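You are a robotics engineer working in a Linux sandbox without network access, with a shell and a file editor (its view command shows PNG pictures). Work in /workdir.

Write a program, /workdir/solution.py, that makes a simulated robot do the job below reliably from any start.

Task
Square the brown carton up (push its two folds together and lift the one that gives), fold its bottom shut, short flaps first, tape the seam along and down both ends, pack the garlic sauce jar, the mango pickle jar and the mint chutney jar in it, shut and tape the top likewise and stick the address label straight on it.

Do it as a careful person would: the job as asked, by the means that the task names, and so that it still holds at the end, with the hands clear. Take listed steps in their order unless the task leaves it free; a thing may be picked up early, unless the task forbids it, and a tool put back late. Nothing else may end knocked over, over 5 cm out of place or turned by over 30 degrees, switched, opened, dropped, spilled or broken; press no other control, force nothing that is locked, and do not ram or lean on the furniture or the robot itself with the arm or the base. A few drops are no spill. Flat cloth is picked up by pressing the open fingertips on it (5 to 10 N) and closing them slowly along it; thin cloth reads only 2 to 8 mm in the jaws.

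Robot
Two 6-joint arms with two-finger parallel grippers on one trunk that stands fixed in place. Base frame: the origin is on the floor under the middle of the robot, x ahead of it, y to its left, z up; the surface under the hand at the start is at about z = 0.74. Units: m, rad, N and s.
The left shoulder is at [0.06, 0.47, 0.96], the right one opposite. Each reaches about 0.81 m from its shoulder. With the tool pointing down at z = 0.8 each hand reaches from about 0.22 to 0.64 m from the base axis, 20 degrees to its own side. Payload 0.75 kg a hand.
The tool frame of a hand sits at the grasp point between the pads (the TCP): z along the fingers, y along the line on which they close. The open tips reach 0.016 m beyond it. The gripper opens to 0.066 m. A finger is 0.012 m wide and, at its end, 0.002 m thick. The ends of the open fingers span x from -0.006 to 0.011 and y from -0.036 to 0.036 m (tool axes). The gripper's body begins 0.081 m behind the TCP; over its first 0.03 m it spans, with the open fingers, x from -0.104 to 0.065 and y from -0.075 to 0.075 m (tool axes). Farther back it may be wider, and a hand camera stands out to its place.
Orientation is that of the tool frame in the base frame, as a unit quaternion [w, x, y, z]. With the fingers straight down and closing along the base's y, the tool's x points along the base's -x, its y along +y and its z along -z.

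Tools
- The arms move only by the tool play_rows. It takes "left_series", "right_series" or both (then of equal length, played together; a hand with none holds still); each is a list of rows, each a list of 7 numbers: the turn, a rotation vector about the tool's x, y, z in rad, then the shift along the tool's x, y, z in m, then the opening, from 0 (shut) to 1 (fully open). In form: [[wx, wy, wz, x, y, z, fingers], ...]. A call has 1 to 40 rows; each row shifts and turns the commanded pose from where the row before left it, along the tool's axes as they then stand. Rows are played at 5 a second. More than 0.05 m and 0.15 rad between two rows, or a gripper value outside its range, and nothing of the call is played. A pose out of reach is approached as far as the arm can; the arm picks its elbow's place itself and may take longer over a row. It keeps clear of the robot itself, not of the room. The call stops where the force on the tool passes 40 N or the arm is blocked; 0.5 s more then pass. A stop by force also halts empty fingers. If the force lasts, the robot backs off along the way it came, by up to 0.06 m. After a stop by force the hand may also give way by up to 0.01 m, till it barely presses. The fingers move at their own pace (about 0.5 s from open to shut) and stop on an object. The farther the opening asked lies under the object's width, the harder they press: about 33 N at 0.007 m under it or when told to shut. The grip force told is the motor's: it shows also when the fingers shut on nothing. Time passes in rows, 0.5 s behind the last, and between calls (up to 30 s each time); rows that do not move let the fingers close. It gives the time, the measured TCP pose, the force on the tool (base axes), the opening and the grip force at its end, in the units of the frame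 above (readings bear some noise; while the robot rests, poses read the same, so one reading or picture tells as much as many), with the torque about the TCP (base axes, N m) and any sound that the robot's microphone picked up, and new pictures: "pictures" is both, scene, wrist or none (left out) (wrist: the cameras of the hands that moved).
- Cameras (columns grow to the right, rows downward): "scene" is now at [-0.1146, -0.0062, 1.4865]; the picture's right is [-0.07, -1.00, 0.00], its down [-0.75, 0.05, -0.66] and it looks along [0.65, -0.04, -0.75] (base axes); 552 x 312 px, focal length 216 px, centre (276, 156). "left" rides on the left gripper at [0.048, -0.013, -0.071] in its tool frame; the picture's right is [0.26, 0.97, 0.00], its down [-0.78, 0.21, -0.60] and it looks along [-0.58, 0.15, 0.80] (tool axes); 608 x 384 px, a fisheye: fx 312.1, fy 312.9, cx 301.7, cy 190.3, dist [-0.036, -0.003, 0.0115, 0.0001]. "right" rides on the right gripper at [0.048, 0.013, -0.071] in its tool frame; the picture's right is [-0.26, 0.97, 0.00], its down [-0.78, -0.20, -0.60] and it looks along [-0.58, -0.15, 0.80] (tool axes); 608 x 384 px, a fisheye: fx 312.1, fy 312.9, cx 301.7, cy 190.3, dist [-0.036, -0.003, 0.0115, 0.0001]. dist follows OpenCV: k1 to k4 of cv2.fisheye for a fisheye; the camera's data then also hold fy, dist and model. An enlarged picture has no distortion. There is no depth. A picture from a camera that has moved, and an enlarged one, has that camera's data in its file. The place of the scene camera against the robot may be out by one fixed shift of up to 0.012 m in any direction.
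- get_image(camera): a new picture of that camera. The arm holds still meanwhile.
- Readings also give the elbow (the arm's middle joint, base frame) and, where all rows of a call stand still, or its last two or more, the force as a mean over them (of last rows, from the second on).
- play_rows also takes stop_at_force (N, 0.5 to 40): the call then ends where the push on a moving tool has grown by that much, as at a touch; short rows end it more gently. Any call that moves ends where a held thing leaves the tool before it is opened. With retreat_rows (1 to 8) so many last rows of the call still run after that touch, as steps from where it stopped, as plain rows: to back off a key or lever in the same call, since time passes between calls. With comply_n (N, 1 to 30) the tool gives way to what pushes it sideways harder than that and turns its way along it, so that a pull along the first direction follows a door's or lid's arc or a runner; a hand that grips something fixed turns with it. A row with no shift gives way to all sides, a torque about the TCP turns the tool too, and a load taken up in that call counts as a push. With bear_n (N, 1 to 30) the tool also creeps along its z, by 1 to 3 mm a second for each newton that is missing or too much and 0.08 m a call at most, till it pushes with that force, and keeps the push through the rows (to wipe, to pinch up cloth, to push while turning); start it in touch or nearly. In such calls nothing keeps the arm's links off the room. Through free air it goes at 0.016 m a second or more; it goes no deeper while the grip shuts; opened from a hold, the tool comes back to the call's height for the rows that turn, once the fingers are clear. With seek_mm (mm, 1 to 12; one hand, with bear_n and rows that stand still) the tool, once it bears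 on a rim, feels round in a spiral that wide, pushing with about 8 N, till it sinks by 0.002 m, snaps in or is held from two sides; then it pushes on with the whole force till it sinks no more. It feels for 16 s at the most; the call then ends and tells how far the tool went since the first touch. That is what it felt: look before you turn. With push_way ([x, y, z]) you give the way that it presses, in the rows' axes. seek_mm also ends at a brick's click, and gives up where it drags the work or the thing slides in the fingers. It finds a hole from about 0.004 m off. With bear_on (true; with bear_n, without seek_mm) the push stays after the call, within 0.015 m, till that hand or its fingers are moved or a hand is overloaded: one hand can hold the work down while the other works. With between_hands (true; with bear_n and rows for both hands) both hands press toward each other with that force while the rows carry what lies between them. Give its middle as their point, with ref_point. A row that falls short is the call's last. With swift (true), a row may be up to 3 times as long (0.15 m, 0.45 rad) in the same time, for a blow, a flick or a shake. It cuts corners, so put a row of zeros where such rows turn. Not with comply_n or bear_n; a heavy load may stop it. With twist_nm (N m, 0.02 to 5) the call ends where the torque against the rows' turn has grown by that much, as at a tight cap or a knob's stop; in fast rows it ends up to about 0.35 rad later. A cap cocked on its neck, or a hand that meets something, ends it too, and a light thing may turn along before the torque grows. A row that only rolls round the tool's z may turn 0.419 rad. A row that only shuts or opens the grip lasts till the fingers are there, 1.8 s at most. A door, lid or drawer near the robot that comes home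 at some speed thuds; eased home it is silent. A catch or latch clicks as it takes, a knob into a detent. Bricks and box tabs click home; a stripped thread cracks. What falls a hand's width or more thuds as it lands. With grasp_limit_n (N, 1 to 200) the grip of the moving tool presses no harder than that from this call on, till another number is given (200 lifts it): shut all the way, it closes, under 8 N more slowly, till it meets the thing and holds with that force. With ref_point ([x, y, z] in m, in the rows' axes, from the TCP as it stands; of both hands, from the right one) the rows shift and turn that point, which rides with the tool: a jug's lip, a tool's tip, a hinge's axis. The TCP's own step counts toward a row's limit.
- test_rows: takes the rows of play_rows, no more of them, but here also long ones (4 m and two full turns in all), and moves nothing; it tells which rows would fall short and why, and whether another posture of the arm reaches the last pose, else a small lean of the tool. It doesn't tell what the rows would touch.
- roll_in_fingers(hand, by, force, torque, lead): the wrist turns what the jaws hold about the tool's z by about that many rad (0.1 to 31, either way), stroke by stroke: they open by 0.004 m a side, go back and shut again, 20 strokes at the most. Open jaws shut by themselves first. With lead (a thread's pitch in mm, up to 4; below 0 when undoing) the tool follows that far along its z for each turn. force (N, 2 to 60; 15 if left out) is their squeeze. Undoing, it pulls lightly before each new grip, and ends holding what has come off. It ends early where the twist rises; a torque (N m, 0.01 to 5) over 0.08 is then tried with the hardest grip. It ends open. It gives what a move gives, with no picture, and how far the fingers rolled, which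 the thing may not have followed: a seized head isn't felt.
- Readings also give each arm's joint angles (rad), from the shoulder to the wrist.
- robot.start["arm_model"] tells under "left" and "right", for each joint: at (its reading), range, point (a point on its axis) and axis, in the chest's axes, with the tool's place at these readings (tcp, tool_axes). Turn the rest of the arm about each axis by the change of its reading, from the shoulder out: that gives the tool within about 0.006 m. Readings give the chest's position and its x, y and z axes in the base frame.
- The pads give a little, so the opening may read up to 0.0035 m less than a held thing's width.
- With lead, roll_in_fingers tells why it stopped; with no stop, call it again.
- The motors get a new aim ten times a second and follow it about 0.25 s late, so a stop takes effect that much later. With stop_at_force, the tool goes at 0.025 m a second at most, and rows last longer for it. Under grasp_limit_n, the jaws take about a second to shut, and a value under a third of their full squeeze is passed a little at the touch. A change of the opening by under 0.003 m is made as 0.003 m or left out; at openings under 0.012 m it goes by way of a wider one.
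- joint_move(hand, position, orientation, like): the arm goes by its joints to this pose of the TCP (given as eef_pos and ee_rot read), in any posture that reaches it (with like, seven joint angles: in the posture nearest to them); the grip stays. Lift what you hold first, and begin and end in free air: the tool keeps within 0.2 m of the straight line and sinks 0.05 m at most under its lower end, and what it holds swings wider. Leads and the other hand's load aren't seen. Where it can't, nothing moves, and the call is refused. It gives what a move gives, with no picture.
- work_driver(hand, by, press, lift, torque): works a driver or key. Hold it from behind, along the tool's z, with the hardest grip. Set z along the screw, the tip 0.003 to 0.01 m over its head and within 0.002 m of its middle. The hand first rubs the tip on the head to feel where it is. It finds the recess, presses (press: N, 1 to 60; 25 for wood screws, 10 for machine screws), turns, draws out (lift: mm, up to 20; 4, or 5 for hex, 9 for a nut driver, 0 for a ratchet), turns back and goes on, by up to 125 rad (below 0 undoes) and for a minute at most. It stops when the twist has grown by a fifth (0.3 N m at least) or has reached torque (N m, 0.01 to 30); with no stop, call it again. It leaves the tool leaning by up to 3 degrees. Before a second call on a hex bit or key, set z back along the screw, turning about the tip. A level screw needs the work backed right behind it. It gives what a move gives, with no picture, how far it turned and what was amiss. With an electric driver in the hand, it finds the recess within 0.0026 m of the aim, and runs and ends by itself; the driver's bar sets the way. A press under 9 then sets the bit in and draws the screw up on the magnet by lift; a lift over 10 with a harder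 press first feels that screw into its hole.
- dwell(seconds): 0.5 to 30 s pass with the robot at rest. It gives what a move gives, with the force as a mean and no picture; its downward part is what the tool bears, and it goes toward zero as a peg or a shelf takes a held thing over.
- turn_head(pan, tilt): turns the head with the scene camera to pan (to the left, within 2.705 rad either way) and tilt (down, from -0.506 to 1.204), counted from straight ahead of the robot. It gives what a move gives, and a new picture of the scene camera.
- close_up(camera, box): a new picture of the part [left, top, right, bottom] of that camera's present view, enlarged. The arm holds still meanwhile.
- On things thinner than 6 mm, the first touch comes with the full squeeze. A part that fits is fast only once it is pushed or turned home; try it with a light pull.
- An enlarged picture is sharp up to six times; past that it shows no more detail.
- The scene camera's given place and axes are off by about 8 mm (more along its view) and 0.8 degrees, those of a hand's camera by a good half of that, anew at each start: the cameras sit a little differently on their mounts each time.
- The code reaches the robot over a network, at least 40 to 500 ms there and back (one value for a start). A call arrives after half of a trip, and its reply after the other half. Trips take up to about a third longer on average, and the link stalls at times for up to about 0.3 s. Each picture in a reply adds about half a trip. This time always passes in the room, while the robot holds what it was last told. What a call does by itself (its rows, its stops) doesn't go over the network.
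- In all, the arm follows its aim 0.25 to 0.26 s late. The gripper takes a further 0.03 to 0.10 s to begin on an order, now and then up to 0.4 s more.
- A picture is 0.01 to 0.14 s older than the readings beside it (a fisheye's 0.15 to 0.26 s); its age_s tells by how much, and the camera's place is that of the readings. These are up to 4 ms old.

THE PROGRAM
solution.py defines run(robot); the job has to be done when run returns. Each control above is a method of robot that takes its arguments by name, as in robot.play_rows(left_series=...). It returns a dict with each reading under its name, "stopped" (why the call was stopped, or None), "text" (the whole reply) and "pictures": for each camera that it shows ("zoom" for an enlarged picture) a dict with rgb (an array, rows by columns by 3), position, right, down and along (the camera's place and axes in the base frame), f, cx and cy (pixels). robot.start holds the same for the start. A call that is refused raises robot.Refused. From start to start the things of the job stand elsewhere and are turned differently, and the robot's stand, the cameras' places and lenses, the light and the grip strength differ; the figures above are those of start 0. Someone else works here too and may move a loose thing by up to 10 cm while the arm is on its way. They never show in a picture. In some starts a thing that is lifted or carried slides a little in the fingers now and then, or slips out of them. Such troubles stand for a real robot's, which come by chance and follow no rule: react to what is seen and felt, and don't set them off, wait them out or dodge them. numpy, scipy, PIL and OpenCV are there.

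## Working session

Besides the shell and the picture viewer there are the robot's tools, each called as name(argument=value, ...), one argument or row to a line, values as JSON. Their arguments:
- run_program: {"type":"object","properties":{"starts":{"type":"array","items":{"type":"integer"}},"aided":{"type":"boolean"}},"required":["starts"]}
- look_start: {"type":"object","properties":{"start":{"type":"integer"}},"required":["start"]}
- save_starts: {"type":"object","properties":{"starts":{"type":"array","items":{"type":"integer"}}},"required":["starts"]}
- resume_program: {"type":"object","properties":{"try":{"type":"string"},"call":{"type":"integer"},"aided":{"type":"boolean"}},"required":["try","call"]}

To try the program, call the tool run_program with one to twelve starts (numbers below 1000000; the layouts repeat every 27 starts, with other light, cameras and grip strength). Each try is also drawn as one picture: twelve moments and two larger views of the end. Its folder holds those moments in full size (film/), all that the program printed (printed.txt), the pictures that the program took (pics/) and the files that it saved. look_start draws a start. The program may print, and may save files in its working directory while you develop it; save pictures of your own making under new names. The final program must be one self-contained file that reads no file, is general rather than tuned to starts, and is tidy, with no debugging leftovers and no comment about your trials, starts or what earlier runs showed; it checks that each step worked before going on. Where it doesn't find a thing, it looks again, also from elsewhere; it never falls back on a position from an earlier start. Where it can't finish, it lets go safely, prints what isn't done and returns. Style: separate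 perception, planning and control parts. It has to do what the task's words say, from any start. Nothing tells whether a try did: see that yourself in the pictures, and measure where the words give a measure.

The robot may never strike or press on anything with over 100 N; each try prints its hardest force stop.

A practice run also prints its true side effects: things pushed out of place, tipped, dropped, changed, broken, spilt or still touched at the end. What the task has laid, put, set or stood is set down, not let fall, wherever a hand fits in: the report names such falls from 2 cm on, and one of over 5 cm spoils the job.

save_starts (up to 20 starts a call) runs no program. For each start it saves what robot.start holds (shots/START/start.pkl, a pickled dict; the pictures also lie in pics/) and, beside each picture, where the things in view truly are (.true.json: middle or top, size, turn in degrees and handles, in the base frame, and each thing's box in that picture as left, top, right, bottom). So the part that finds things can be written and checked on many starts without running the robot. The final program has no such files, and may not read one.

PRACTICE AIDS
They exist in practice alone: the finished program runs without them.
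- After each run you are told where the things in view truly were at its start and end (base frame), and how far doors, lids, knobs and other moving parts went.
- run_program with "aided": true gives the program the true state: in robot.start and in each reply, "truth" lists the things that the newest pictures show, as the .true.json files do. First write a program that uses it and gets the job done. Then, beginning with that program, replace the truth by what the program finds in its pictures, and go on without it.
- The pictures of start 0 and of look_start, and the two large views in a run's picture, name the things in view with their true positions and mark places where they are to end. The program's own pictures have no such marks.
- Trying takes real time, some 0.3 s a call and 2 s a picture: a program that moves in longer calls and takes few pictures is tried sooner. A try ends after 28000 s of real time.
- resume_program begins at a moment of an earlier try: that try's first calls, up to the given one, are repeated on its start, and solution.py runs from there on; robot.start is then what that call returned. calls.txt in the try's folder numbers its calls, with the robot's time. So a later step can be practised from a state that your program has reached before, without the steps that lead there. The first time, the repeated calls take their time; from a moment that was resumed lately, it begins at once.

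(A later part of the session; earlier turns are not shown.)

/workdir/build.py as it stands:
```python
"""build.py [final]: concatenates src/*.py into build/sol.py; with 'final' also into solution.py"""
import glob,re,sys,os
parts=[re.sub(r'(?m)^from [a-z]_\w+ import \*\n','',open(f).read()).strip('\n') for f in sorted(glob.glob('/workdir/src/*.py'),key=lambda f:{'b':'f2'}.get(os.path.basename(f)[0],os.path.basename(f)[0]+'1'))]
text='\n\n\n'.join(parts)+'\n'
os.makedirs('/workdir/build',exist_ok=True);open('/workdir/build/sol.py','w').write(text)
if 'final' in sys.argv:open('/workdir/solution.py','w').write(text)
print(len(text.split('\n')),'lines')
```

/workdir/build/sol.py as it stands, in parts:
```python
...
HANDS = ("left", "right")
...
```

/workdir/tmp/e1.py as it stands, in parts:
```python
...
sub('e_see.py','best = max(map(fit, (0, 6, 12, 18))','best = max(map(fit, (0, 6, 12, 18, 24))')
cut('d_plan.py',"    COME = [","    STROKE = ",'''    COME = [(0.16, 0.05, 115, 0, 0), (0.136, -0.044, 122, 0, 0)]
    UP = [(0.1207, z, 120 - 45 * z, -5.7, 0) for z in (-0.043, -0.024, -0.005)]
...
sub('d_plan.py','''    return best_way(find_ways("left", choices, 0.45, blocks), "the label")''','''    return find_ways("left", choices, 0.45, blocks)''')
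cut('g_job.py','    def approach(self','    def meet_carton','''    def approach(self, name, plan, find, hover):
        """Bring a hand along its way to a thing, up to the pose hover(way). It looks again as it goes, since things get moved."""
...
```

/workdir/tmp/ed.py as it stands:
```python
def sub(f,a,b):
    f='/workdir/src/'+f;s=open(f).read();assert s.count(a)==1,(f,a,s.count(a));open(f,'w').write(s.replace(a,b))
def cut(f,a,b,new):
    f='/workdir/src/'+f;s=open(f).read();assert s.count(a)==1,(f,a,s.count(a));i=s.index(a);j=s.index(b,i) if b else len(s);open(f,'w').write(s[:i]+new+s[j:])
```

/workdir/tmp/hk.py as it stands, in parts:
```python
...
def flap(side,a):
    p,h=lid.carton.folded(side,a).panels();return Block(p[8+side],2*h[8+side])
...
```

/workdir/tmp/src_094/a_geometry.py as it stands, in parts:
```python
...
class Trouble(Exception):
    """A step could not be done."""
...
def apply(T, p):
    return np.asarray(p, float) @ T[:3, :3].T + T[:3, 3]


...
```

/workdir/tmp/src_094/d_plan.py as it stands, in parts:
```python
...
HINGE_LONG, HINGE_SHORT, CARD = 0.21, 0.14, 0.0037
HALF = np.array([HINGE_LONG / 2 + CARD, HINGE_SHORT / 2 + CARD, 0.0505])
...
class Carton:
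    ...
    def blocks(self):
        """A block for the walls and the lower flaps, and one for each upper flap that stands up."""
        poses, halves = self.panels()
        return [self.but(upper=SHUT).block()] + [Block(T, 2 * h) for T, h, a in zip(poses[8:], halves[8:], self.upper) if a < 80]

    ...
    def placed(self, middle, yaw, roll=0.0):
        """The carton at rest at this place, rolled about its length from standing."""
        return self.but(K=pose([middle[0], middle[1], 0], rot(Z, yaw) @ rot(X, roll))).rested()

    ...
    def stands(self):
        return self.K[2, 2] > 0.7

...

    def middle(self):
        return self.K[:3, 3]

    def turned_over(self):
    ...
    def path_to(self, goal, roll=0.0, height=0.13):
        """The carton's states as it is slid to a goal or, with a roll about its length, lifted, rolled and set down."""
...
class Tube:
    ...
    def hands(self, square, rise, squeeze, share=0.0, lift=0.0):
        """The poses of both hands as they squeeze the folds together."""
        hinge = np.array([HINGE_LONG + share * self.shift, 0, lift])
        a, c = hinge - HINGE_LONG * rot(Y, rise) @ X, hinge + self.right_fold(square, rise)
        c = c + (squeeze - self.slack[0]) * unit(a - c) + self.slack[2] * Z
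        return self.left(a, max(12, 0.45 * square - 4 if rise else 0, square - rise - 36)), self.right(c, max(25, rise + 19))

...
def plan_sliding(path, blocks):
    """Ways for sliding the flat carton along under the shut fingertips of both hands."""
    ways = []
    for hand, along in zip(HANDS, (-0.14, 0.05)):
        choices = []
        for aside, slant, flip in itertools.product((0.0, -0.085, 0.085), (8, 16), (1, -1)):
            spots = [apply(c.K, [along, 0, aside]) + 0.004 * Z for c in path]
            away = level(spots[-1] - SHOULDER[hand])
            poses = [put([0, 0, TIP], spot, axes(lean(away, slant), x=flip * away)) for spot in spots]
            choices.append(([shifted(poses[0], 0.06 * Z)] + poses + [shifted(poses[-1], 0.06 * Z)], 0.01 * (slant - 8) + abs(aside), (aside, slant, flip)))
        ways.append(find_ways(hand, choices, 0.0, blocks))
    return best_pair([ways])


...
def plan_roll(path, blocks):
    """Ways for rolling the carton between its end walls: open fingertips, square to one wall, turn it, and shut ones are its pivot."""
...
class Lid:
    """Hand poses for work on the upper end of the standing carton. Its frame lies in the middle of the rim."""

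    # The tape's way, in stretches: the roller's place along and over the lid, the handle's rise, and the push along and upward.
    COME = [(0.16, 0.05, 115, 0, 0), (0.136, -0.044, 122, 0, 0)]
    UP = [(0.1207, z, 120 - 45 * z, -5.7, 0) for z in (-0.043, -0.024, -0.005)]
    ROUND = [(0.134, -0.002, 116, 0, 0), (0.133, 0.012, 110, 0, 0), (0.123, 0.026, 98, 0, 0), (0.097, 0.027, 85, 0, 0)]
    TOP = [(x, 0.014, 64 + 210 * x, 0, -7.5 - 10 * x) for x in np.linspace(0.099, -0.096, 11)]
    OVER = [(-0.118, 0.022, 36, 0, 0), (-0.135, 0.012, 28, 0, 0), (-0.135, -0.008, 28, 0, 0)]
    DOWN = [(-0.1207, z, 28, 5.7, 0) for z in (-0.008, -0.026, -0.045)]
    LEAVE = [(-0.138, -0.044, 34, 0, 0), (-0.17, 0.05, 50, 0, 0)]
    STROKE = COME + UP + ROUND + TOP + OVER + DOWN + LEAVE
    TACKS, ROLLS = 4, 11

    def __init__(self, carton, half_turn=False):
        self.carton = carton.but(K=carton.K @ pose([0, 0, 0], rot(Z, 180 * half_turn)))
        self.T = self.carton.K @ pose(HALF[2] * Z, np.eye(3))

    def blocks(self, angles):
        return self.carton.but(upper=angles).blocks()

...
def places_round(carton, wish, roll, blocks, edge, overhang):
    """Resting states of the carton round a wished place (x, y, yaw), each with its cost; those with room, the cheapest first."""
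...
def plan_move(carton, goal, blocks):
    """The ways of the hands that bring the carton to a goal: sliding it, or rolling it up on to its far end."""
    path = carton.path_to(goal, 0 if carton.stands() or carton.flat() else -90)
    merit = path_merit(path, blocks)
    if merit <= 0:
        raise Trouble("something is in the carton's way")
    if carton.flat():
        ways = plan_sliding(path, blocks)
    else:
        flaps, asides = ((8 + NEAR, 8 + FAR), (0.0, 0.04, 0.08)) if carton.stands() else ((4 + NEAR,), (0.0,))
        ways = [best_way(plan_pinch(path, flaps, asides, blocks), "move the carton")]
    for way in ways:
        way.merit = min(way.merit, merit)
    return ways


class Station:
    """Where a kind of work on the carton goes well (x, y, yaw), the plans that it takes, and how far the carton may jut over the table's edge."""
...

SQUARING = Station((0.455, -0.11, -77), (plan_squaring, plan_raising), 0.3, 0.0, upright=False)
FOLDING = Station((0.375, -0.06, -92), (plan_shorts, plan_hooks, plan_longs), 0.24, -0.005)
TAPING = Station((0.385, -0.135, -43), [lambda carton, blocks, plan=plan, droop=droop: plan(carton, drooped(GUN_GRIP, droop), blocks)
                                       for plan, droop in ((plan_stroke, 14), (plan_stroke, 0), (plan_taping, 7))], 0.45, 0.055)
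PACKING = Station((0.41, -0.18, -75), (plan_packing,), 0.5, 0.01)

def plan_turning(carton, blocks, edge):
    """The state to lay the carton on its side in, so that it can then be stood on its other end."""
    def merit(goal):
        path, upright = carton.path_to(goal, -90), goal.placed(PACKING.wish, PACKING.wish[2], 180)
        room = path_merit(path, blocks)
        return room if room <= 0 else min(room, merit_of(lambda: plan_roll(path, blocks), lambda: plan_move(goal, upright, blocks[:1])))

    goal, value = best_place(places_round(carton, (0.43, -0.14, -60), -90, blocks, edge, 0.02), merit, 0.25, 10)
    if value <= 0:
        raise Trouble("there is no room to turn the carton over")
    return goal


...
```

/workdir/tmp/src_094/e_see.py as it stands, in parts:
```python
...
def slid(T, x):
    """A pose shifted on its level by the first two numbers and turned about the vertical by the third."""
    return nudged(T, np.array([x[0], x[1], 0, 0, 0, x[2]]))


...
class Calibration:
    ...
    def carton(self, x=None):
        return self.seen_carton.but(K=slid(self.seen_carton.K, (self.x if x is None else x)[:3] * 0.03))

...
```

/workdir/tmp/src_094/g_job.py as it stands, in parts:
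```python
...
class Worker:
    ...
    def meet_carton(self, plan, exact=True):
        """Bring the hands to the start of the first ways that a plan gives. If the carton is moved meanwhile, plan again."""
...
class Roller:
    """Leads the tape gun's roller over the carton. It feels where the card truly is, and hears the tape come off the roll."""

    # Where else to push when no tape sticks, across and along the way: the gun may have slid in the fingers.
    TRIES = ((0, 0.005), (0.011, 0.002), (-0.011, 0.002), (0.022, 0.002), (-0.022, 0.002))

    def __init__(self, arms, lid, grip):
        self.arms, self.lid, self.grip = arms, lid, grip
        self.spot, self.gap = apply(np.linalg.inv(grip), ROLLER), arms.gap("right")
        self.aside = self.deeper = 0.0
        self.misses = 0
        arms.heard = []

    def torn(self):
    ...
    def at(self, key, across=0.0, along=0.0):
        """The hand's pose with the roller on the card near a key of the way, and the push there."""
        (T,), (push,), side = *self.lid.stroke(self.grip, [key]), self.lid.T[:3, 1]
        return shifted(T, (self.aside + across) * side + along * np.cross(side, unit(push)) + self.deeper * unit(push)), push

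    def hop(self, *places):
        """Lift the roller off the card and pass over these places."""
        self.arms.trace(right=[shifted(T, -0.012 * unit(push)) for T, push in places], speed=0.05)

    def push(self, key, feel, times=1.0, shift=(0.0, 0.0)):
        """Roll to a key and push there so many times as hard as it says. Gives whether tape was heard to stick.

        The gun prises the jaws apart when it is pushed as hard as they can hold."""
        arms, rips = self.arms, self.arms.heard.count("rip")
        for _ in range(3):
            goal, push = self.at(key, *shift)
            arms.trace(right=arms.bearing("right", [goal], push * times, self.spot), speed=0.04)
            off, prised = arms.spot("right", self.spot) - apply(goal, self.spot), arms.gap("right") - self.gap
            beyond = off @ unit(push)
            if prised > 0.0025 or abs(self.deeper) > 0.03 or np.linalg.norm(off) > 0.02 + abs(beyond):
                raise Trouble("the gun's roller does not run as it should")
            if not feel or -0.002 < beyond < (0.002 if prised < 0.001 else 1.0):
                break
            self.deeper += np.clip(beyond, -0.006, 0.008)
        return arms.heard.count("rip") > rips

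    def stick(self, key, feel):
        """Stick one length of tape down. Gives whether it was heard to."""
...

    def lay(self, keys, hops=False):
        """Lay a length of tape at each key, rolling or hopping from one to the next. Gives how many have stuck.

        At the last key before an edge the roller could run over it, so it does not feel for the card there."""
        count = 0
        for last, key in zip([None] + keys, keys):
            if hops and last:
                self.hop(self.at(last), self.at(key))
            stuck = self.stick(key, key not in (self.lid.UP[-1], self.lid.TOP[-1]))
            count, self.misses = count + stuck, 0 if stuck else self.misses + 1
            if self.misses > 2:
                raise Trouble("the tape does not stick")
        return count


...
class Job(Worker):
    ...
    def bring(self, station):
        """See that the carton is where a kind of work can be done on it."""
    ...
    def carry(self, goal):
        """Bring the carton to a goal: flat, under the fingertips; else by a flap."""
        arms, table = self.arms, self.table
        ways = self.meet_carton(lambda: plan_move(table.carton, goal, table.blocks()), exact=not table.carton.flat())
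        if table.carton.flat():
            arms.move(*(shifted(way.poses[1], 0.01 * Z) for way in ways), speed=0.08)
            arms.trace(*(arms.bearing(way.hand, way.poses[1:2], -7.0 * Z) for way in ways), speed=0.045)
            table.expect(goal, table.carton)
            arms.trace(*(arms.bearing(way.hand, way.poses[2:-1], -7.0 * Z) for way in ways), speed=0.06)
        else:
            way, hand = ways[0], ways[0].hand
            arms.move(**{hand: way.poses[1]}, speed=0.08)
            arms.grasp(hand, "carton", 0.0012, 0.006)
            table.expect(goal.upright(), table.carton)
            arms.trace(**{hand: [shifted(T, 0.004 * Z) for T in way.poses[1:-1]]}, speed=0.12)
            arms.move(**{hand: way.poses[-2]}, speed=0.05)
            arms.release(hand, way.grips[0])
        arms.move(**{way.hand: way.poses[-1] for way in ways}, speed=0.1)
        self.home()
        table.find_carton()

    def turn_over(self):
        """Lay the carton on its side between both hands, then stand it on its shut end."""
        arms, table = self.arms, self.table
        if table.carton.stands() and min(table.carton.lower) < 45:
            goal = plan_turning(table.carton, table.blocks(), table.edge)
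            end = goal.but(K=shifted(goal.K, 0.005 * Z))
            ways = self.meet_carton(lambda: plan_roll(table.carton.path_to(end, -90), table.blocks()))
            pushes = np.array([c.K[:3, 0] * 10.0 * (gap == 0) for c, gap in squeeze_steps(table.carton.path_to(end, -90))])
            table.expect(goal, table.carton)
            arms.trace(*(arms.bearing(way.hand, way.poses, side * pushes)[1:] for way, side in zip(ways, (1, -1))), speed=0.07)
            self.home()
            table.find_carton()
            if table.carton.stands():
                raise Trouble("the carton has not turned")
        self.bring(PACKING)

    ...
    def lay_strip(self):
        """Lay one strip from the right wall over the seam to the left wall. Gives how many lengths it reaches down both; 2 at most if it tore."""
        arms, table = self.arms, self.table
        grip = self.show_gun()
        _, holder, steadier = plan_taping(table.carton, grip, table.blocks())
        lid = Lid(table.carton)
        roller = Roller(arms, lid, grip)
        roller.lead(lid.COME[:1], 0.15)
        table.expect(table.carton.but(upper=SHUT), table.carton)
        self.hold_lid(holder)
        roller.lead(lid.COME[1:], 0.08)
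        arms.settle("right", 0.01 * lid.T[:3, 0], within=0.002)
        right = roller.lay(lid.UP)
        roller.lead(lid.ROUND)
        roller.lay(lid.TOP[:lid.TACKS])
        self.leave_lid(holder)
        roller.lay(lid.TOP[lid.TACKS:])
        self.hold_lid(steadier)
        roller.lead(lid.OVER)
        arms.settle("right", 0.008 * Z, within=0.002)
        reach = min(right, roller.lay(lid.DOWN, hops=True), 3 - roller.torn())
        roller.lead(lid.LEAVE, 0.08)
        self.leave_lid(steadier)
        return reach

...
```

```bash
cd /workdir && cat src/f_table.py; grep -n "slipped" -B8 -A14 runs/094_start314/log.txt | cut -c1-190; grep -n "blocked" -B8 -A14 runs/094_start306/log.txt | cut -c1-220
```

```text
from e_see import *

# ======================================================================
# Perception: the cameras and the table
# ======================================================================

class Eyes:
    """Takes pictures, and gives them as views from where the cameras truly are."""

    def __init__(self, robot, arms):
        self.robot, self.arms = robot, arms
        self.calibration = self.lens = self.tint = None

    def open(self):
        """Turn the head to the table, and learn its colour in each camera."""
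        start = self.robot.start
        mounts = {h: np.linalg.inv(read_pose(start, h)) @ camera_pose(start["pictures"][h]) for h in HANDS}
        pictures = {"scene": self.arms.take(self.robot.turn_head(pan=-0.1, tilt=0.9))["pictures"]["scene"]}
        self.calibration = Calibration(mounts, camera_pose(pictures["scene"]))
        pictures.update({h: self._picture(h) for h in HANDS})
        self.lens = {name: View(picture, None, 0.0) for name, picture in pictures.items()}
        pictures["scene"] = self._picture("scene", *WHOLE_TABLE)
        self.tint = {name: table_tint([picture]) for name, picture in pictures.items()}

    def joints(self, name):
        return None if name == "scene" else self.arms.read_joints(name)

    def place(self, name):
        return self.calibration.camera(name, self.joints(name))

    def _picture(self, name, point=None, half=None):
        if point is None or name != "scene":
            return self.arms.take(self.robot.get_image(camera=name))["pictures"][name]
        lens, T = self.lens[name], self.place(name)
        size = np.array(lens.rgb.shape[1::-1])
        reach = np.minimum(half * lens.f[0] / np.linalg.norm(point - T[:3, 3]) * size / size[0], size / 2)
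        centre = np.clip(lens.project(point, T), reach, size - reach)
        box = np.clip(np.r_[centre - reach, centre + reach], 0, np.r_[size, size])
        return self.arms.take(self.robot.close_up(camera=name, box=box.tolist()))["pictures"]["zoom"]

    def look(self, name, point=None, half=None):
        """A view through a camera; through the scene camera, of this much to either side of a point."""
        picture = self._picture(name, point, half)
        given = self.calibration.given_scene if name == "scene" else camera_pose(picture)
        return View(picture, self.place(name) @ np.linalg.inv(given) @ camera_pose(picture), self.tint[name])


WHOLE_TABLE = (np.array([0.48, -0.08, 0.76]), 0.85)
BOARD_SIZE, LABEL_HEIGHT = np.array([0.23, 0.11, 0.009]), 0.075
UNSEEN = [standing([0.7, 0], 0, [1.0, 2.4, 0.11]), standing([0.9, -0.1], 0, [0.6, 0.9, 0.28])]
CLUTTER = [standing([0.7, 0.8], 0, [0.5, 0.7, 0.04]), standing([0.7, -1.0], 0, [1.0, 0.7, 0.05]), standing([1.0, 0], 0, [0.44, 2.4, 0.14])]


class Table:
    """Where the things on the table were last seen."""

    def __init__(self, eyes):
        self.eyes = eyes
        self.edge = self.carton = self.gun = self.label = self.board = self.leaflet = None
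        self.jars, self.packed = {}, []
        self.perhaps = []

    # ---- as obstacles

    def jar_posts(self, but=()):
        return [jar_post(foot) for name, foot in self.jars.items() if name not in (*but, *self.eyes.arms.held())]

    def blocks(self, but=()):
        """Blocks round all things but the carton, those named and those in the hands."""
        blocks = CLUTTER + self.jar_posts(but)
        if "board" not in but:
            blocks.append(standing(self.board[:3, 3], yaw_of(self.board[:3, 0]), BOARD_SIZE))
        blocks.append(Block(self.leaflet @ pose([0.0965, 0, 0.121], rot(Y, 30)), [0.046, 0.42, 0.306]))
        feeder = apply(self.label, [0.033 if "label" in but else 0.021, 0, 0])
        blocks.append(standing(feeder, yaw_of(self.label[:3, 0]), [0.118 if "label" in but else 0.142, 0.12, LABEL_HEIGHT - 0.004 * ("label" in but)]))
        if "tape gun" not in (*but, *self.eyes.arms.held()):
            blocks += gun_blocks(self.gun)
        return blocks

    def all_blocks(self, but=()):
        return UNSEEN if self.carton is None else self.blocks(but) + [self.carton.block()]

    # ---- finding things

    def locate(self, look, T, within, turn):
        """The pose of a thing that was within this distance and turn of T. If it is not seen there, look wider, and from the hands."""
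        for camera, reach in (("scene", within), ("scene", within + 0.15), ("left", within + 0.15), ("right", within + 0.15)):
            U = look.find(self.eyes.look(camera, T[:3, 3], max(1.9 * (look.size + reach), 0.2)), T, reach, turn)
            if U is not None and camera == "scene" and reach > 0.05:
                closer = look.find(self.eyes.look(camera, U[:3, 3], max(1.6 * look.size, 0.2)), U, 0.03, 7)
                U = U if closer is None else closer
            if U is not None:
                return U
        raise Trouble(f"the {look.name} is not to be seen")

    def survey(self):
        """Find everything, knowing only which part of the table each thing is kept on."""
        view = self.eyes.look("scene", *WHOLE_TABLE)
        self.edge = find_edge(view)

        def anywhere(look, middle, within, turn):
            T = pose(middle, np.eye(3))
            U = look.find(view, T, within, turn)
            return self.locate(look, T, within, turn) if U is None else self.locate(look, U, 0.03, 7)

        self.leaflet = anywhere(LEAFLET_LOOK, [0.7, -0.1, TABLE], 0.25, 35)
        self.gun = anywhere(GUN_LOOK, [0.47, -0.44, GUN_HEIGHT], 0.22, 56)
        self.label = anywhere(LABEL_LOOK, [0.54, 0.23, TABLE + LABEL_HEIGHT], 0.22, 56)
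        self.jars = {name: anywhere(look, [0.38, 0.24, TABLE + BOARD_SIZE[2]], 0.25, 0)[:3, 3] for name, look in JAR_LOOKS.items()}
        feet = np.array(list(self.jars.values()))
        row = np.linalg.svd(feet - feet.mean(axis=0))[2][0]
        self.board = pose([*feet.mean(axis=0)[:2], TABLE], rot(Z, yaw_of(row)))
        self.carton = lying_flat([0.45, -0.1], -90)
        self.find_carton(0.3, 60, sure=0.3)

    def ground(self, point):
        """The spot under a point where a jar would stand."""
        on_board = (np.abs(apply(np.linalg.inv(self.board), point)[:2]) < BOARD_SIZE[:2] / 2).all()
        return np.array([point[0], point[1], TABLE + BOARD_SIZE[2] * on_board])

    def find_jar(self, name, hand=None):
        """Find a jar again, through a hand's camera if that sees it. Gives how far it was from where it was thought to be."""
        old = self.jars[name]
        foot = find_lid(self.eyes.look(hand), old) if hand else None
        if foot is None:
            foot = self.locate(JAR_LOOKS[name], pose(old, np.eye(3)), 0.03, 0)[:3, 3]
            if self.ground(foot)[2] != old[2]:
                foot = self.locate(JAR_LOOKS[name], pose(self.ground(foot), np.eye(3)), 0.03, 0)[:3, 3]
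        self.jars[name] = foot
        return float(np.linalg.norm(self.jars[name] - old))

    def note_jar(self, name, foot):
        """Note where a jar has been stood, on the table or in the carton."""
        self.jars[name] = foot
        if (np.abs(apply(np.linalg.inv(self.carton.K), foot)) < HALF).all():
            self.packed.append(name)
            del self.jars[name]

    def jar_stands(self, foot, hand):
        """Whether a hand's camera sees a jar stand on this spot."""
        return find_lid(self.eyes.look(hand), foot) is not None

    def spots(self):
        """Spots between the arms where a jar can stand, on the table or on the board."""
        grid = np.array([self.ground([x, y, 0]) for x in np.arange(self.edge + 0.045, 0.5, 0.02) for y in np.arange(-0.1, 0.13, 0.02)])
        beyond = (np.abs(apply(np.linalg.inv(self.board), grid)[:, :2]) - BOARD_SIZE[:2] / 2).max(axis=1)
        return grid[np.abs(beyond) > JAR_RADIUS + 0.008]

    def find_gun(self, hand=None):
        old = self.gun
        U = GUN_LOOK.find(self.eyes.look(hand), old, 0.04, 7) if hand else None
        self.gun = self.locate(GUN_LOOK, old, 0.03, 35) if U is None else U
        return float(np.linalg.norm(apply(self.gun, GUN_GRIP[:3, 3]) - apply(old, GUN_GRIP[:3, 3])))

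    def label_at(self, place, within=0.03, turn=7):
        """The label's pose if the scene camera sees it near this place, or None."""
        return LABEL_LOOK.find(self.eyes.look("scene", place[:3, 3], 0.2), place, within, turn)

    def find_label(self, hand):
        """Find the label again. The hand's camera sees it edge on, and can only tell that it is still there."""
        old, seen = self.label, self.label_at(self.label)
        if seen is not None or LABEL_LOOK.find(self.eyes.look(hand), old, 0.04, 7) is None:
            self.label = self.locate(LABEL_LOOK, old, 0.03, 35) if seen is None else seen
        return float(np.linalg.norm(apply(self.label, LABEL_PINCH) - apply(old, LABEL_PINCH)))

    def expect(self, carton, *others):
        """Note how the carton is going to be, and how else it may turn out."""
        self.carton, self.perhaps = carton, others

    def find_carton(self, within=0.05, turn=28, sure=0.72):
        """Find the carton again, within this distance and turn of a state that it is expected in, till so much of its outline matches."""
        states, matches = [self.carton, *self.perhaps], [(None, 0.0)]
        for camera, reach, swing in (("scene", within, turn), ("scene", within + 0.15, 90), ("left", 0.2, 90), ("right", 0.2, 90)):
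            view = self.view_of_carton(None, camera, 1.8 * max(reach - 0.05, 0))
            found = [search_carton(view, state, reach, np.linspace(-swing, swing, 2 * (swing // 7) + 1)) for state in states]
            found = [c for c, score in sorted(found, key=lambda f: -f[1])[:3] if score > 0.4]
            if found and camera == "scene" and reach > 0.05:
                view = self.view_of_carton(found[0])
            matches += [match_carton(view, c) for c in found]
            carton, share = max(matches, key=lambda match: match[1])
            if share > (sure if (camera, reach) == ("scene", within) else 0.7 * sure):
                return self.expect(carton)
        raise Trouble("the carton is not to be seen as it should be")

    def find_all(self):
        for name in self.jars:
            self.find_jar(name)
        self.find_gun()
        self.find_carton()

    def view_of_carton(self, carton=None, camera="scene", more=0.0):
        carton = carton or self.carton
        return self.eyes.look(camera, carton.middle(), 1.35 * np.linalg.norm(carton.block().half) + more)

    def carton_is_still(self):
        """Whether what the hands leave to be seen of the carton is where it was."""
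        carton, share = fit_carton(self.view_of_carton(), self.carton, 0.008)
        return share > 0.25 and alike(carton.K, self.carton.K)

    def find_grip(self, grip):
        """How the gun lies in the right hand, which took it with this grip."""
        hand = self.eyes.arms.pose("right")
        seen, share = fit_grip(self.eyes.look("scene", (hand @ np.linalg.inv(grip))[:3, 3], 0.3), hand, grip)
        if share < 0.25:
            raise Trouble("the tape gun is not to be seen in the hand")
        return seen

    def seam_is_taped(self):
        """Whether the lid is more orange all along its seam than beside it."""
        view, lid = self.view_of_carton(), Lid(self.carton)

        def orange(ys):
            points = np.array([[[x, y, CARD / 2] for y in np.r_[ys, -ys]] for x in np.linspace(0.097, -0.097, 11)])
            return np.median(view.sample(view.tint[..., 1], view.project(apply(lid.T, points))), axis=1)

        on_tape = np.linspace(0.007, 0.017, 5)
        return bool((orange(on_tape) - orange(on_tape + 0.028) > 0.3).all())

    def confirm_label(self, place):
        """See that the label lies straight at this place on the carton."""
        seen = self.label_at(place, 0.04, 21)
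        if seen is None or not alike(seen, pose(seen[:3, 3], place[:3, :3]), 1.4):
            raise Trouble("the label is not seen to lie straight on the carton")
219- 526  1089 > stand_jar left (309 0 740) 20
220- 535  1102   jar_stands True (309 0 740) | TRUE (308 -1 773) y-115.0 tilt0 
221- 537  1108 > take_jar right garlic sauce jar 24
222- 537  1108   > start r:180:1.00
223- 542  1118   find_jar garlic sauce jar right (309 -2 740) moved 1.7 | TRUE (308 -1 773) y-115.0 tilt0 
224- 546  1123   find_jar garlic sauce jar right (309 -1 740) moved 0.4 | TRUE (308 -1 773) y-115.0 tilt0 
225- 548  1126   grasp right garlic sauce jar gap 0.0416 miss (1 0 1) 
226- 549  1129   STOPPED stopped in row 5 (right hand): the held thing left the tool; the commanded pose is now the measured one
227: 550  1130 PRINT Trouble in packing the jars: the garlic sauce jar has slipped out of the right hand
228- 550  1130 > recover
229- 550  1130   > withdraw right
230- 555  1138   find_jar garlic sauce jar None (301 -27 740) moved 26.5 | TRUE (301 -27 773) y-121.0 tilt0 
231- 556  1138   find_gun None (493 -459 769) y17.0 moved 1.7 | TRUE (493 -459 769) y17.0 tilt0 
232- 557  1138   find_carton (413 -182 792) y-76.0 sq90 stands up[1, 0, 0, 0] lo[90, 90, 90, 90] | TRUE (413 -181 792) y-75.9 z[-0.    0.01  1.  ] sq90 rb90 
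233- 557  1138 > bring PACKING
234- 557  1138 > take_jar right garlic sauce jar 24
235- 557  1138   > start r:165:0.94
236- 560  1151   find_jar garlic sauce jar right (304 -28 740) moved 2.7 | TRUE (301 -27 773) y-121.0 tilt0 
237- 563  1154   find_jar garlic sauce jar right (303 -28 740) moved 1.1 | TRUE (301 -27 773) y-121.0 tilt0 
238- 565  1158   grasp right garlic sauce jar gap 0.0431 miss (1 -0 -0) 
239- 566  1159 > start r:(24,array([0.4332,-0.1255,0.7474]),0.008:1.73
240- 576  1178 jar_stands True (433 -126 747) | TRUE (434 -124 780) y-67.0 tilt0 
241- 579  1183 find_carton (414 -182 792) y-76.0 sq90 stands up[2, 0, 0, 0] lo[90, 90, 90, 90] | TRUE (413 -181 792) y-75.9 z[-0.    0.01  1.  ] sq90 rb90 
158- 438   968   trace l(-2 1 1) g34 r(-3 -3 -1) g33 | (4 -6 -0) y-93.1 z[-0. -0.  1.] sq90 bt1 fb90 lb90 lt44 rb90 rt42 
159- 439   972   trace l(2 8 19) g13 r(-6 6 15) g14 | (4 -8 -0) y-94.7 z[0. 0. 1.] sq90 bt1 fb90 ft33 lb90 lt85 rb90 rt84 
160- 440   975   trace l(3 6 19) g14 r(-4 -3 0) g26 | (4 -13 -0) y-96.7 z[-0.  0.  1.] sq90 bt1 fb90 ft31 lb90 lt85 rb90 rt84 
161- 441   976   grasp right carton gap 0.0040 miss (-1 4 3) 
162- 442   979   trace l(-0 2 2) g36 r(-5 -2 2) g4 | (3 -14 -0) y-96.1 z[0.   0.01 1.  ] sq90 bb90 bt1 fb90 ft35 lt85 rb90 rt84 
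163- 442   979   > start l:(-1,40):0.67
164- 445   987   trace l(-0 -3 -2) g40 r(-5 -2 2) g4 | (3 -13 -0) y-95.9 z[-0.  0.  1.] sq90 bt1 fb90 ft36 lb90 lt85 rb90 rt85 
165- 446   988   grasp left carton gap 0.0024 miss (-2 -1 -1) 
166: 447   993   STOPPED stopped in row 20 (left hand): the arm was blocked; the commanded pose is now the measured one
167: 449   996 PRINT Trouble in folding the top shut: stopped in row 20 (left hand): the arm was blocked
168- 449   996 > recover
169- 449   996   > withdraw left right
170- 455  1008   find_gun None (450 -458 769) y-9.2 moved 4.9 | TRUE (442 -463 769) y-10.0 tilt0 
171- 456  1008   find_carton (369 -68 792) y-105.2 sq90 stands up[42, 84, 31, 88] lo[90, 90, 90, 90] | TRUE (363 -73 792) y-105.4 z[ 0. -0.  1.] sq91 bt30 ft41 rb90 rt86 
172- 456  1008 > fold_longs
173- 456  1008   > start l:(1,35,15):0.98 r:(1,35,15):1.00
174- 461  1022   trace l(4 -3 4) g0 r(0 4 2) g0 | (6 -5 -0) y-105.4 z[0.   0.01 1.  ] sq90 bb90 bt50 fb90 ft57 lt87 rb90 rt88 
175- 462  1024   trace l(1 2 8) g0 r(-2 2 7) g0 | (6 -5 -0) y-105.4 z[-0.   -0.01  1.  ] sq90 bb90 bt88 fb90 ft90 lb90 lt90 rt90 
176- 463  1026   trace l(0 2 0) g0 r(1 -0 -0) g0 | (6 -5 -0) y-105.4 z[0.   0.01 1.  ] sq90 bb90 bt42 fb90 ft45 lt87 rb90 rt87 
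177- 465  1031 find_carton (369 -69 792) y-104.9 sq91 stands up[46, 84, 45, 88] lo[90, 90, 90, 90] | TRUE (363 -73 792) y-105.4 z[0. 0. 1.] sq90 bt42 ft45 rb90 rt87 
178- 465  1031 == taping the top
179- 465  1031 > bring TAPING
180- 465  1031   place [(385 -135 792) y-43.0 sq91 stands up[46, 84, 45, 88] lo[90, 90, 90, 90] 0.6063] 
181- 465  1031   > carry (385 -135 792) y-43.0 sq91 stands up[46, 84, 45, 88] lo[90, 90, 90, 90]
```

```bash
cd /workdir/tmp && cat ed.py && python3 - <<'E'
from ed import *
sub('d_plan.py','''    def middle(self):
        return self.K[:3, 3]
''','''    def slides(self):
        """Whether it has no flap that stands up to be taken by, so that it has to be slid."""
        return self.flat() or (self.stands() and min(self.upper) > 70)

    def middle(self):
        return self.K[:3, 3]
''')
sub('d_plan.py','''    """Ways for sliding the flat carton along under the shut fingertips of both hands."""
    ways = []
    for hand, along in zip(HANDS, (-0.14, 0.05)):
        choices = []
        for aside, slant, flip in itertools.product((0.0, -0.085, 0.085), (8, 16), (1, -1)):
            spots = [apply(c.K, [along, 0, aside]) + 0.004 * Z for c in path]
''','''    """Ways for sliding the flat or the shut carton along under the shut fingertips of both hands."""
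    ways, flat = [], path[0].flat()
    for hand, along in zip(HANDS, (-0.14, 0.05) if flat else (-0.08, 0.08)):
        choices = []
        for aside, slant, flip in itertools.product((0.0, -0.085, 0.085) if flat else (0.0,), (8, 16), (1, -1)):
            spots = [apply(c.K, [along, 0, aside if flat else HALF[2] - CARD / 2]) + 0.004 * Z for c in path]
''')
sub('d_plan.py','''    if carton.flat():
        ways = plan_sliding(path, blocks)''','''    if carton.slides():
        ways = plan_sliding(path, blocks)''')
sub('d_plan.py','''SQUARING = Station(''','''def plan_laying(carton, blocks):
    """Ways for laying the carton on its side, wherever there will be room for it."""
    return plan_roll(carton.path_to(carton.placed(LYING, LYING[2], -90), -90), blocks[:1])


LYING = (0.43, -0.14, -60)
SQUARING = Station(''')
sub('d_plan.py','TAPING = Station((0.385, -0.135, -43),','TAPING = Station((0.397, -0.133, -43.5),')
sub('d_plan.py','''PACKING = Station(''','''TURNING = Station((0.41, -0.125, -47), (plan_laying,), 0.33, 0.055)
PACKING = Station(''')
sub('d_plan.py','places_round(carton, (0.43, -0.14, -60), -90','places_round(carton, LYING, -90')
sub('d_plan.py','''    UP = [(0.1207, z, 120 - 45 * z, -5.7, 0) for z in (-0.043, -0.024, -0.005)]''','''    UP = [(0.1207, z, 120 - 45 * z, -5.7, 0) for z in (-0.0445, -0.023, -0.003)]''')
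sub('d_plan.py','''for z in (-0.008, -0.026, -0.045)]''','''for z in (-0.008, -0.026, -0.0415)]''')
sub('g_job.py','''        """Bring the carton to a goal: flat, under the fingertips; else by a flap."""
        arms, table = self.arms, self.table
        ways = self.meet_carton(lambda: plan_move(table.carton, goal, table.blocks()), exact=not table.carton.flat())
        if table.carton.flat():''','''        """Bring the carton to a goal: under the fingertips, or by a flap."""
        arms, table = self.arms, self.table
        ways = self.meet_carton(lambda: plan_move(table.carton, goal, table.blocks()), exact=not table.carton.slides())
        if table.carton.slides():''')
sub('g_job.py','''            goal = plan_turning(table.carton, table.blocks(), table.edge)
''','''            self.bring(TURNING)
            goal = plan_turning(table.carton, table.blocks(), table.edge)
''')
sub('g_job.py','''    TRIES = ((0, 0.005), (0.011, 0.002), (-0.011, 0.002), (0.022, 0.002), (-0.022, 0.002))
''','''    TRIES = ((0, 0.005), (0, 0.01), (0.011, 0.003), (-0.011, 0.003), (0.022, 0.003), (-0.022, 0.003))
''')
sub('g_job.py','''        self.aside = self.deeper = 0.0
        self.misses = 0
''','''        self.aside, self.deeper = 0.006, 0.0  # The gun's head gives way toward the near side when it is pushed.
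        self.misses, self.depths = 0, []
''')
sub('g_job.py','''            if not feel or -0.002 < beyond < (0.002 if prised < 0.001 else 1.0):
                break
            self.deeper += np.clip(beyond, -0.006, 0.008)
''','''            self.depths.append(self.deeper + beyond)
            if not feel or -0.002 < beyond < (0.002 if prised < 0.001 else 1.0):
                break
            self.deeper += np.clip(beyond, -0.006, 0.008)
''')
cut('g_job.py','''    def lay(self, keys, hops=False):''','''# ======================================================================
# Control: the job''','''    def lay(self, keys):
        """Lay a length of tape at each key, rolling from one to the next. Gives how many have stuck.

        At the last key before an edge the roller could run over it, so it does not feel for the card there."""
        count = 0
        for key in keys:
            stuck = self.stick(key, key not in (self.lid.UP[-1], self.lid.TOP[-1]))
            count, self.misses = count + stuck, 0 if stuck else self.misses + 1
            if self.misses > 2:
                raise Trouble("the tape does not stick")
        return count

    def stamp(self, keys):
        """Lay a length of tape at each key down the last wall, hopping from one to the next. Gives how many have stuck.

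        The gun turns a little in the fingers, and its roller is then lower than it is read to be. That shows in how high
        it has seemed to run over the top, and in how deep it seems to press into the wall."""
        count, last, rise = 0, None, 0.0025 - 1.1 * np.median(self.depths[-3:])
        for x, z, *rest in keys:
            key = (x, z + rise + (0.7 * self.depths[-1] if last else 0), *rest)
            self.hop(*(self.at(k) for k in (last, key) if k))
            count, last = count + self.lay([key]), key
        return count


''')
sub('g_job.py','''roller.lay(lid.DOWN, hops=True)''','''roller.stamp(lid.DOWN)''')
E
cd /workdir && grep -n "def stamp" -A20 src/g_job.py; python3 build.py
```

```text
def sub(f,a,b):
    f='/workdir/src/'+f;s=open(f).read();assert s.count(a)==1,(f,a,s.count(a));open(f,'w').write(s.replace(a,b))
def cut(f,a,b,new):
    f='/workdir/src/'+f;s=open(f).read();assert s.count(a)==1,(f,a,s.count(a));i=s.index(a);j=s.index(b,i) if b else len(s);open(f,'w').write(s[:i]+new+s[j:])
187:    def stamp(self, keys):
188-        """Lay a length of tape at each key down the last wall, hopping from one to the next. Gives how many have stuck.
189-
190-        The gun turns a little in the fingers, and its roller is then lower than it is read to be. That shows in how high
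191-        it has seemed to run over the top, and in how deep it seems to press into the wall."""
192-        count, last, rise = 0, None, 0.0025 - 1.1 * np.median(self.depths[-3:])
193-        for x, z, *rest in keys:
194-            key = (x, z + rise + (0.7 * self.depths[-1] if last else 0), *rest)
195-            self.hop(*(self.at(k) for k in (last, key) if k))
196-            count, last = count + self.lay([key]), key
197-        return count
198-
199-
200-# ======================================================================
201-# Control: the job
202-# ======================================================================
203-
204-class Job(Worker):
205-    """The steps of the job. Each goes by what is seen, so it can be taken again after trouble."""
206-
207-    def __init__(self, robot):
2785 lines
```

```bash
cd /workdir/tmp && python3 - <<'E'
from ed import *
sub('g_job.py','''0.0025 - 1.1 * np.median(self.depths[-3:])
''','''np.clip(0.0025 - 1.1 * np.median(self.depths[-3:]), 0, 0.012)
''')
sub('g_job.py','''            self.hop(*(self.at(k) for k in (last, key) if k))
''','''            if last:
                self.hop(self.at(last), self.at(key))
''')
sub('g_job.py','''(0, 0.01), (0.011, 0.003)''','''(0, 0.01), (0, -0.006), (0.011, 0.003)''')
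E
cd /workdir; python3 build.py; awk '$1>=318 && $1<=366' runs/094_start297/log.txt | cut -c1-170; awk '$1>=176 && $1<=230' runs/094_start304/log.txt | cut -c1-190;  awk '$1>=800 && $1<=840' runs/094_start309/log.txt | cut -c1-190
```

```text
2786 lines
 323   624   find_gun right (488 -474 769) y20.7 moved 11.9 | TRUE (490 -477 769) y20.0 tilt0 
 325   630 find_carton (394 -140 861) y-45.0 sq91 stands up[84, 86, 81, 80] lo[0, 0, 0, 0] | TRUE (394 -141 860) y-45.4 z[-0. -0. -1.] sq90 bb90 fb90 lb90 rb90 
 326   630 seam_is_taped find_tape True 
 326   630 > bring TAPING
 326   630 > take_gun
 326   630   > start r:0:0.95
 328   638   find_gun right (488 -474 769) y20.5 moved 0.5 | TRUE (490 -477 769) y20.0 tilt0 
 331   641   find_gun right (488 -474 769) y21.0 moved 0.5 | TRUE (490 -477 769) y20.0 tilt0 
 333   643   grasp right tape gun gap 0.0221 miss (1 1 1) 
 334   645 > lay_strip
 334   645   > start r:None:1.00
 337   651 PRINT Trouble in taping the bottom: the tape gun is not to be seen in the hand
 337   651 > recover
 337   651   > withdraw right
 339   654   > lay_gun (488 -474 769)
 346   666     find_gun right (495 -473 769) y22.3 moved 8.3 | TRUE (497 -477 769) y21.0 tilt0 
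 349   672   find_jar garlic sauce jar None (418 348 749) moved 0.1 | TRUE (420 348 782) y-90.0 tilt0 
 351   672   find_jar mango pickle jar None (419 268 749) moved 0.1 | TRUE (420 268 782) y-90.0 tilt0 
 353   672   find_jar mint chutney jar None (419 189 749) moved 0.0 | TRUE (420 188 782) y-90.0 tilt0 
 354   672   find_gun None (499 -475 769) y21.4 moved 3.4 | TRUE (497 -477 769) y21.0 tilt0 
 355   672   find_carton (394 -140 861) y-45.0 sq91 stands up[84, 86, 81, 80] lo[0, 0, 0, 0] | TRUE (394 -141 860) y-45.4 z[-0. -0. -1.] sq90 bb90 fb90 lb90 rb90 
 355   672 > bring TAPING
 355   672 > take_gun
 355   672   > start r:0:0.96
 359   683   find_gun right (495 -475 769) y22.2 moved 3.4 | TRUE (497 -477 769) y21.0 tilt0 
 361   685   find_gun right (495 -474 769) y22.7 moved 0.6 | TRUE (497 -477 769) y21.0 tilt0 
 363   688   grasp right tape gun gap 0.0221 miss (1 2 1) 
 364   689 > lay_strip
 364   689   > start r:None:1.00
 178   342     grasp left carton gap 0.0025 miss (3 0 0) 
 184   355     find_carton (388 -136 861) y-43.8 sq90 stands up[41, 87, 40, 80] lo[0, 0, 0, 0] | TRUE (396 -137 861) y-44.4 z[ 0.   -0.01 -1.  ] sq90 bb41 fb40 lb86 rb86 
 184   355 > take_gun
 184   355   > start r:0:0.87
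 187   364   find_gun right (413 -363 769) y5.5 moved 2.9 | TRUE (423 -365 769) y4.0 tilt0 
 189   366   find_gun right (414 -363 769) y5.5 moved 0.7 | TRUE (423 -365 769) y4.0 tilt0 
 191   369   grasp right tape gun gap 0.0218 miss (2 -1 0) 
 192   371 > lay_strip
 192   371   > start r:None:1.00
 195   377   find_grip (-45 -19 -1) beta 52.1 roller-in-hand (115 31 146) | TRUE (-43 -26 2) beta 52.5 roller-in-hand (110 26 148) 
 196   380   > start l:(-0.06,0,0,40,-1):0.80
 205   399   push roll (121 -43) x1 rips 1 felt (8 0 0) gap 0.0221 TRUE roller (120 -7 -53) axis [ 0.01 -1.    0.  ] carton (395 -134 864) y-44.2 (0 0) n1 
 207   401   push roll (121 -24) x1 rips 1 felt (11 0 0) gap 0.0224 TRUE roller (121 -6 -38) axis [ 0.01 -1.    0.  ] carton (395 -134 864) y-44.2 (0 0) n2 
 208   402   push roll (121 -5) x1 rips 0 felt (11 0 0) gap 0.0224 TRUE roller (121 -7 -21) axis [ 0.   -1.    0.01] carton (395 -134 864) y-44.2 (0 0) n2 
 210   405   push roll (121 -5) x1.2 rips 1 felt (11 0 0) gap 0.0224 TRUE roller (122 -5 -16) axis [-0.03 -1.    0.02] carton (395 -133 864) y-44.2 (0 5) n3 
 213   411   push roll (99 14) x1 rips 1 felt (3 0 0) gap 0.0218 TRUE roller (116 -10 6) axis [ 0.02 -1.    0.02] carton (394 -132 861) y-44.1 (0 0) n4 
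 214   413   push roll (80 14) x1 rips 1 felt (3 0 0) gap 0.0230 TRUE roller (120 -12 -3) axis [-0.01 -1.    0.03] carton (394 -132 861) y-43.9 (0 0) n5 
 215   414 PRINT Trouble in taping the bottom: the gun's roller does not run as it should
 215   414 > recover
 215   414   > withdraw left right
 218   419     heard snap
 218   419   > lay_gun (414 -363 769)
 225   431     find_gun right (439 -355 769) y6.6 moved 26.3 | TRUE (444 -358 769) y5.0 tilt0 
 228   438   find_jar garlic sauce jar None (291 354 749) moved 0.1 | TRUE (302 353 782) y-56.0 tilt0 
 229   438   find_jar mango pickle jar None (337 288 749) moved 0.1 | TRUE (347 287 782) y-56.0 tilt0 
 230   438   find_jar mint chutney jar None (382 222 749) moved 0.0 | TRUE (392 221 782) y-56.0 tilt0 
 807  1486   find_gun right (448 -456 769) y7.4 moved 23.1 | TRUE (447 -458 769) y7.0 tilt0 
 809  1493 find_carton (376 -136 792) y-46.4 sq91 stands up[83, 85, 81, 80] lo[90, 90, 90, 90] | TRUE (378 -136 791) y-46.7 z[0. 0. 1.] sq90 bb90 bt90 ft90 lt90 rt90 
 810  1493 seam_is_taped find_tape True 
 810  1493 > bring TAPING
 810  1493 > take_gun
 810  1493   > start r:0:0.75
 814  1504   find_gun right (445 -458 769) y7.4 moved 3.9 | TRUE (447 -458 769) y7.0 tilt0 
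 817  1506   find_gun right (445 -457 769) y7.6 moved 0.8 | TRUE (447 -458 769) y7.0 tilt0 
 819  1509   grasp right tape gun gap 0.0218 miss (2 -0 1) 
 820  1510 > lay_strip
 820  1510   > start r:None:0.62
 823  1516   find_grip (-39 -21 -2) beta 53.1 roller-in-hand (110 29 144) | TRUE (-39 -18 -1) beta 53.0 roller-in-hand (110 33 144) 
 824  1518   > start l:(-0.06,0,0,40,-1):0.77
 831  1536   push roll (121 -43) x1 rips 1 felt (0 0 0) gap 0.0218 TRUE roller (120 -1 -42) axis [-0.02 -1.    0.  ] carton (377 -135 793) y-46.6 (0 0) n1 
 833  1537   push roll (121 -24) x1 rips 0 felt (3 0 0) gap 0.0218 TRUE roller (121 -5 -27) axis [ 0.01 -1.   -0.  ] carton (377 -135 793) y-46.8 (0 0) n1 
 835  1540   push roll (121 -24) x1.2 rips 1 felt (3 0 0) gap 0.0222 TRUE roller (121 -4 -22) axis [ 0.01 -1.    0.  ] carton (377 -135 793) y-46.9 (0 5) n2 
 836  1541   push roll (121 -5) x1 rips 0 felt (3 0 0) gap 0.0222 TRUE roller (121 -5 -12) axis [ 0.02 -1.    0.  ] carton (377 -135 793) y-46.9 (0 0) n2 
 838  1543   push roll (121 -5) x1.2 rips 1 felt (3 0 0) gap 0.0218 TRUE roller (113 1 7) axis [-0. -1. -0.] carton (377 -135 793) y-46.9 (0 5) n3 
 840  1548   push roll (99 14) x1 rips 0 felt (0 0 0) gap 0.0218 TRUE roller (96 -5 12) axis [ 0.03 -1.    0.01] carton (377 -135 793) y-46.9 (0 0) n3 
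```

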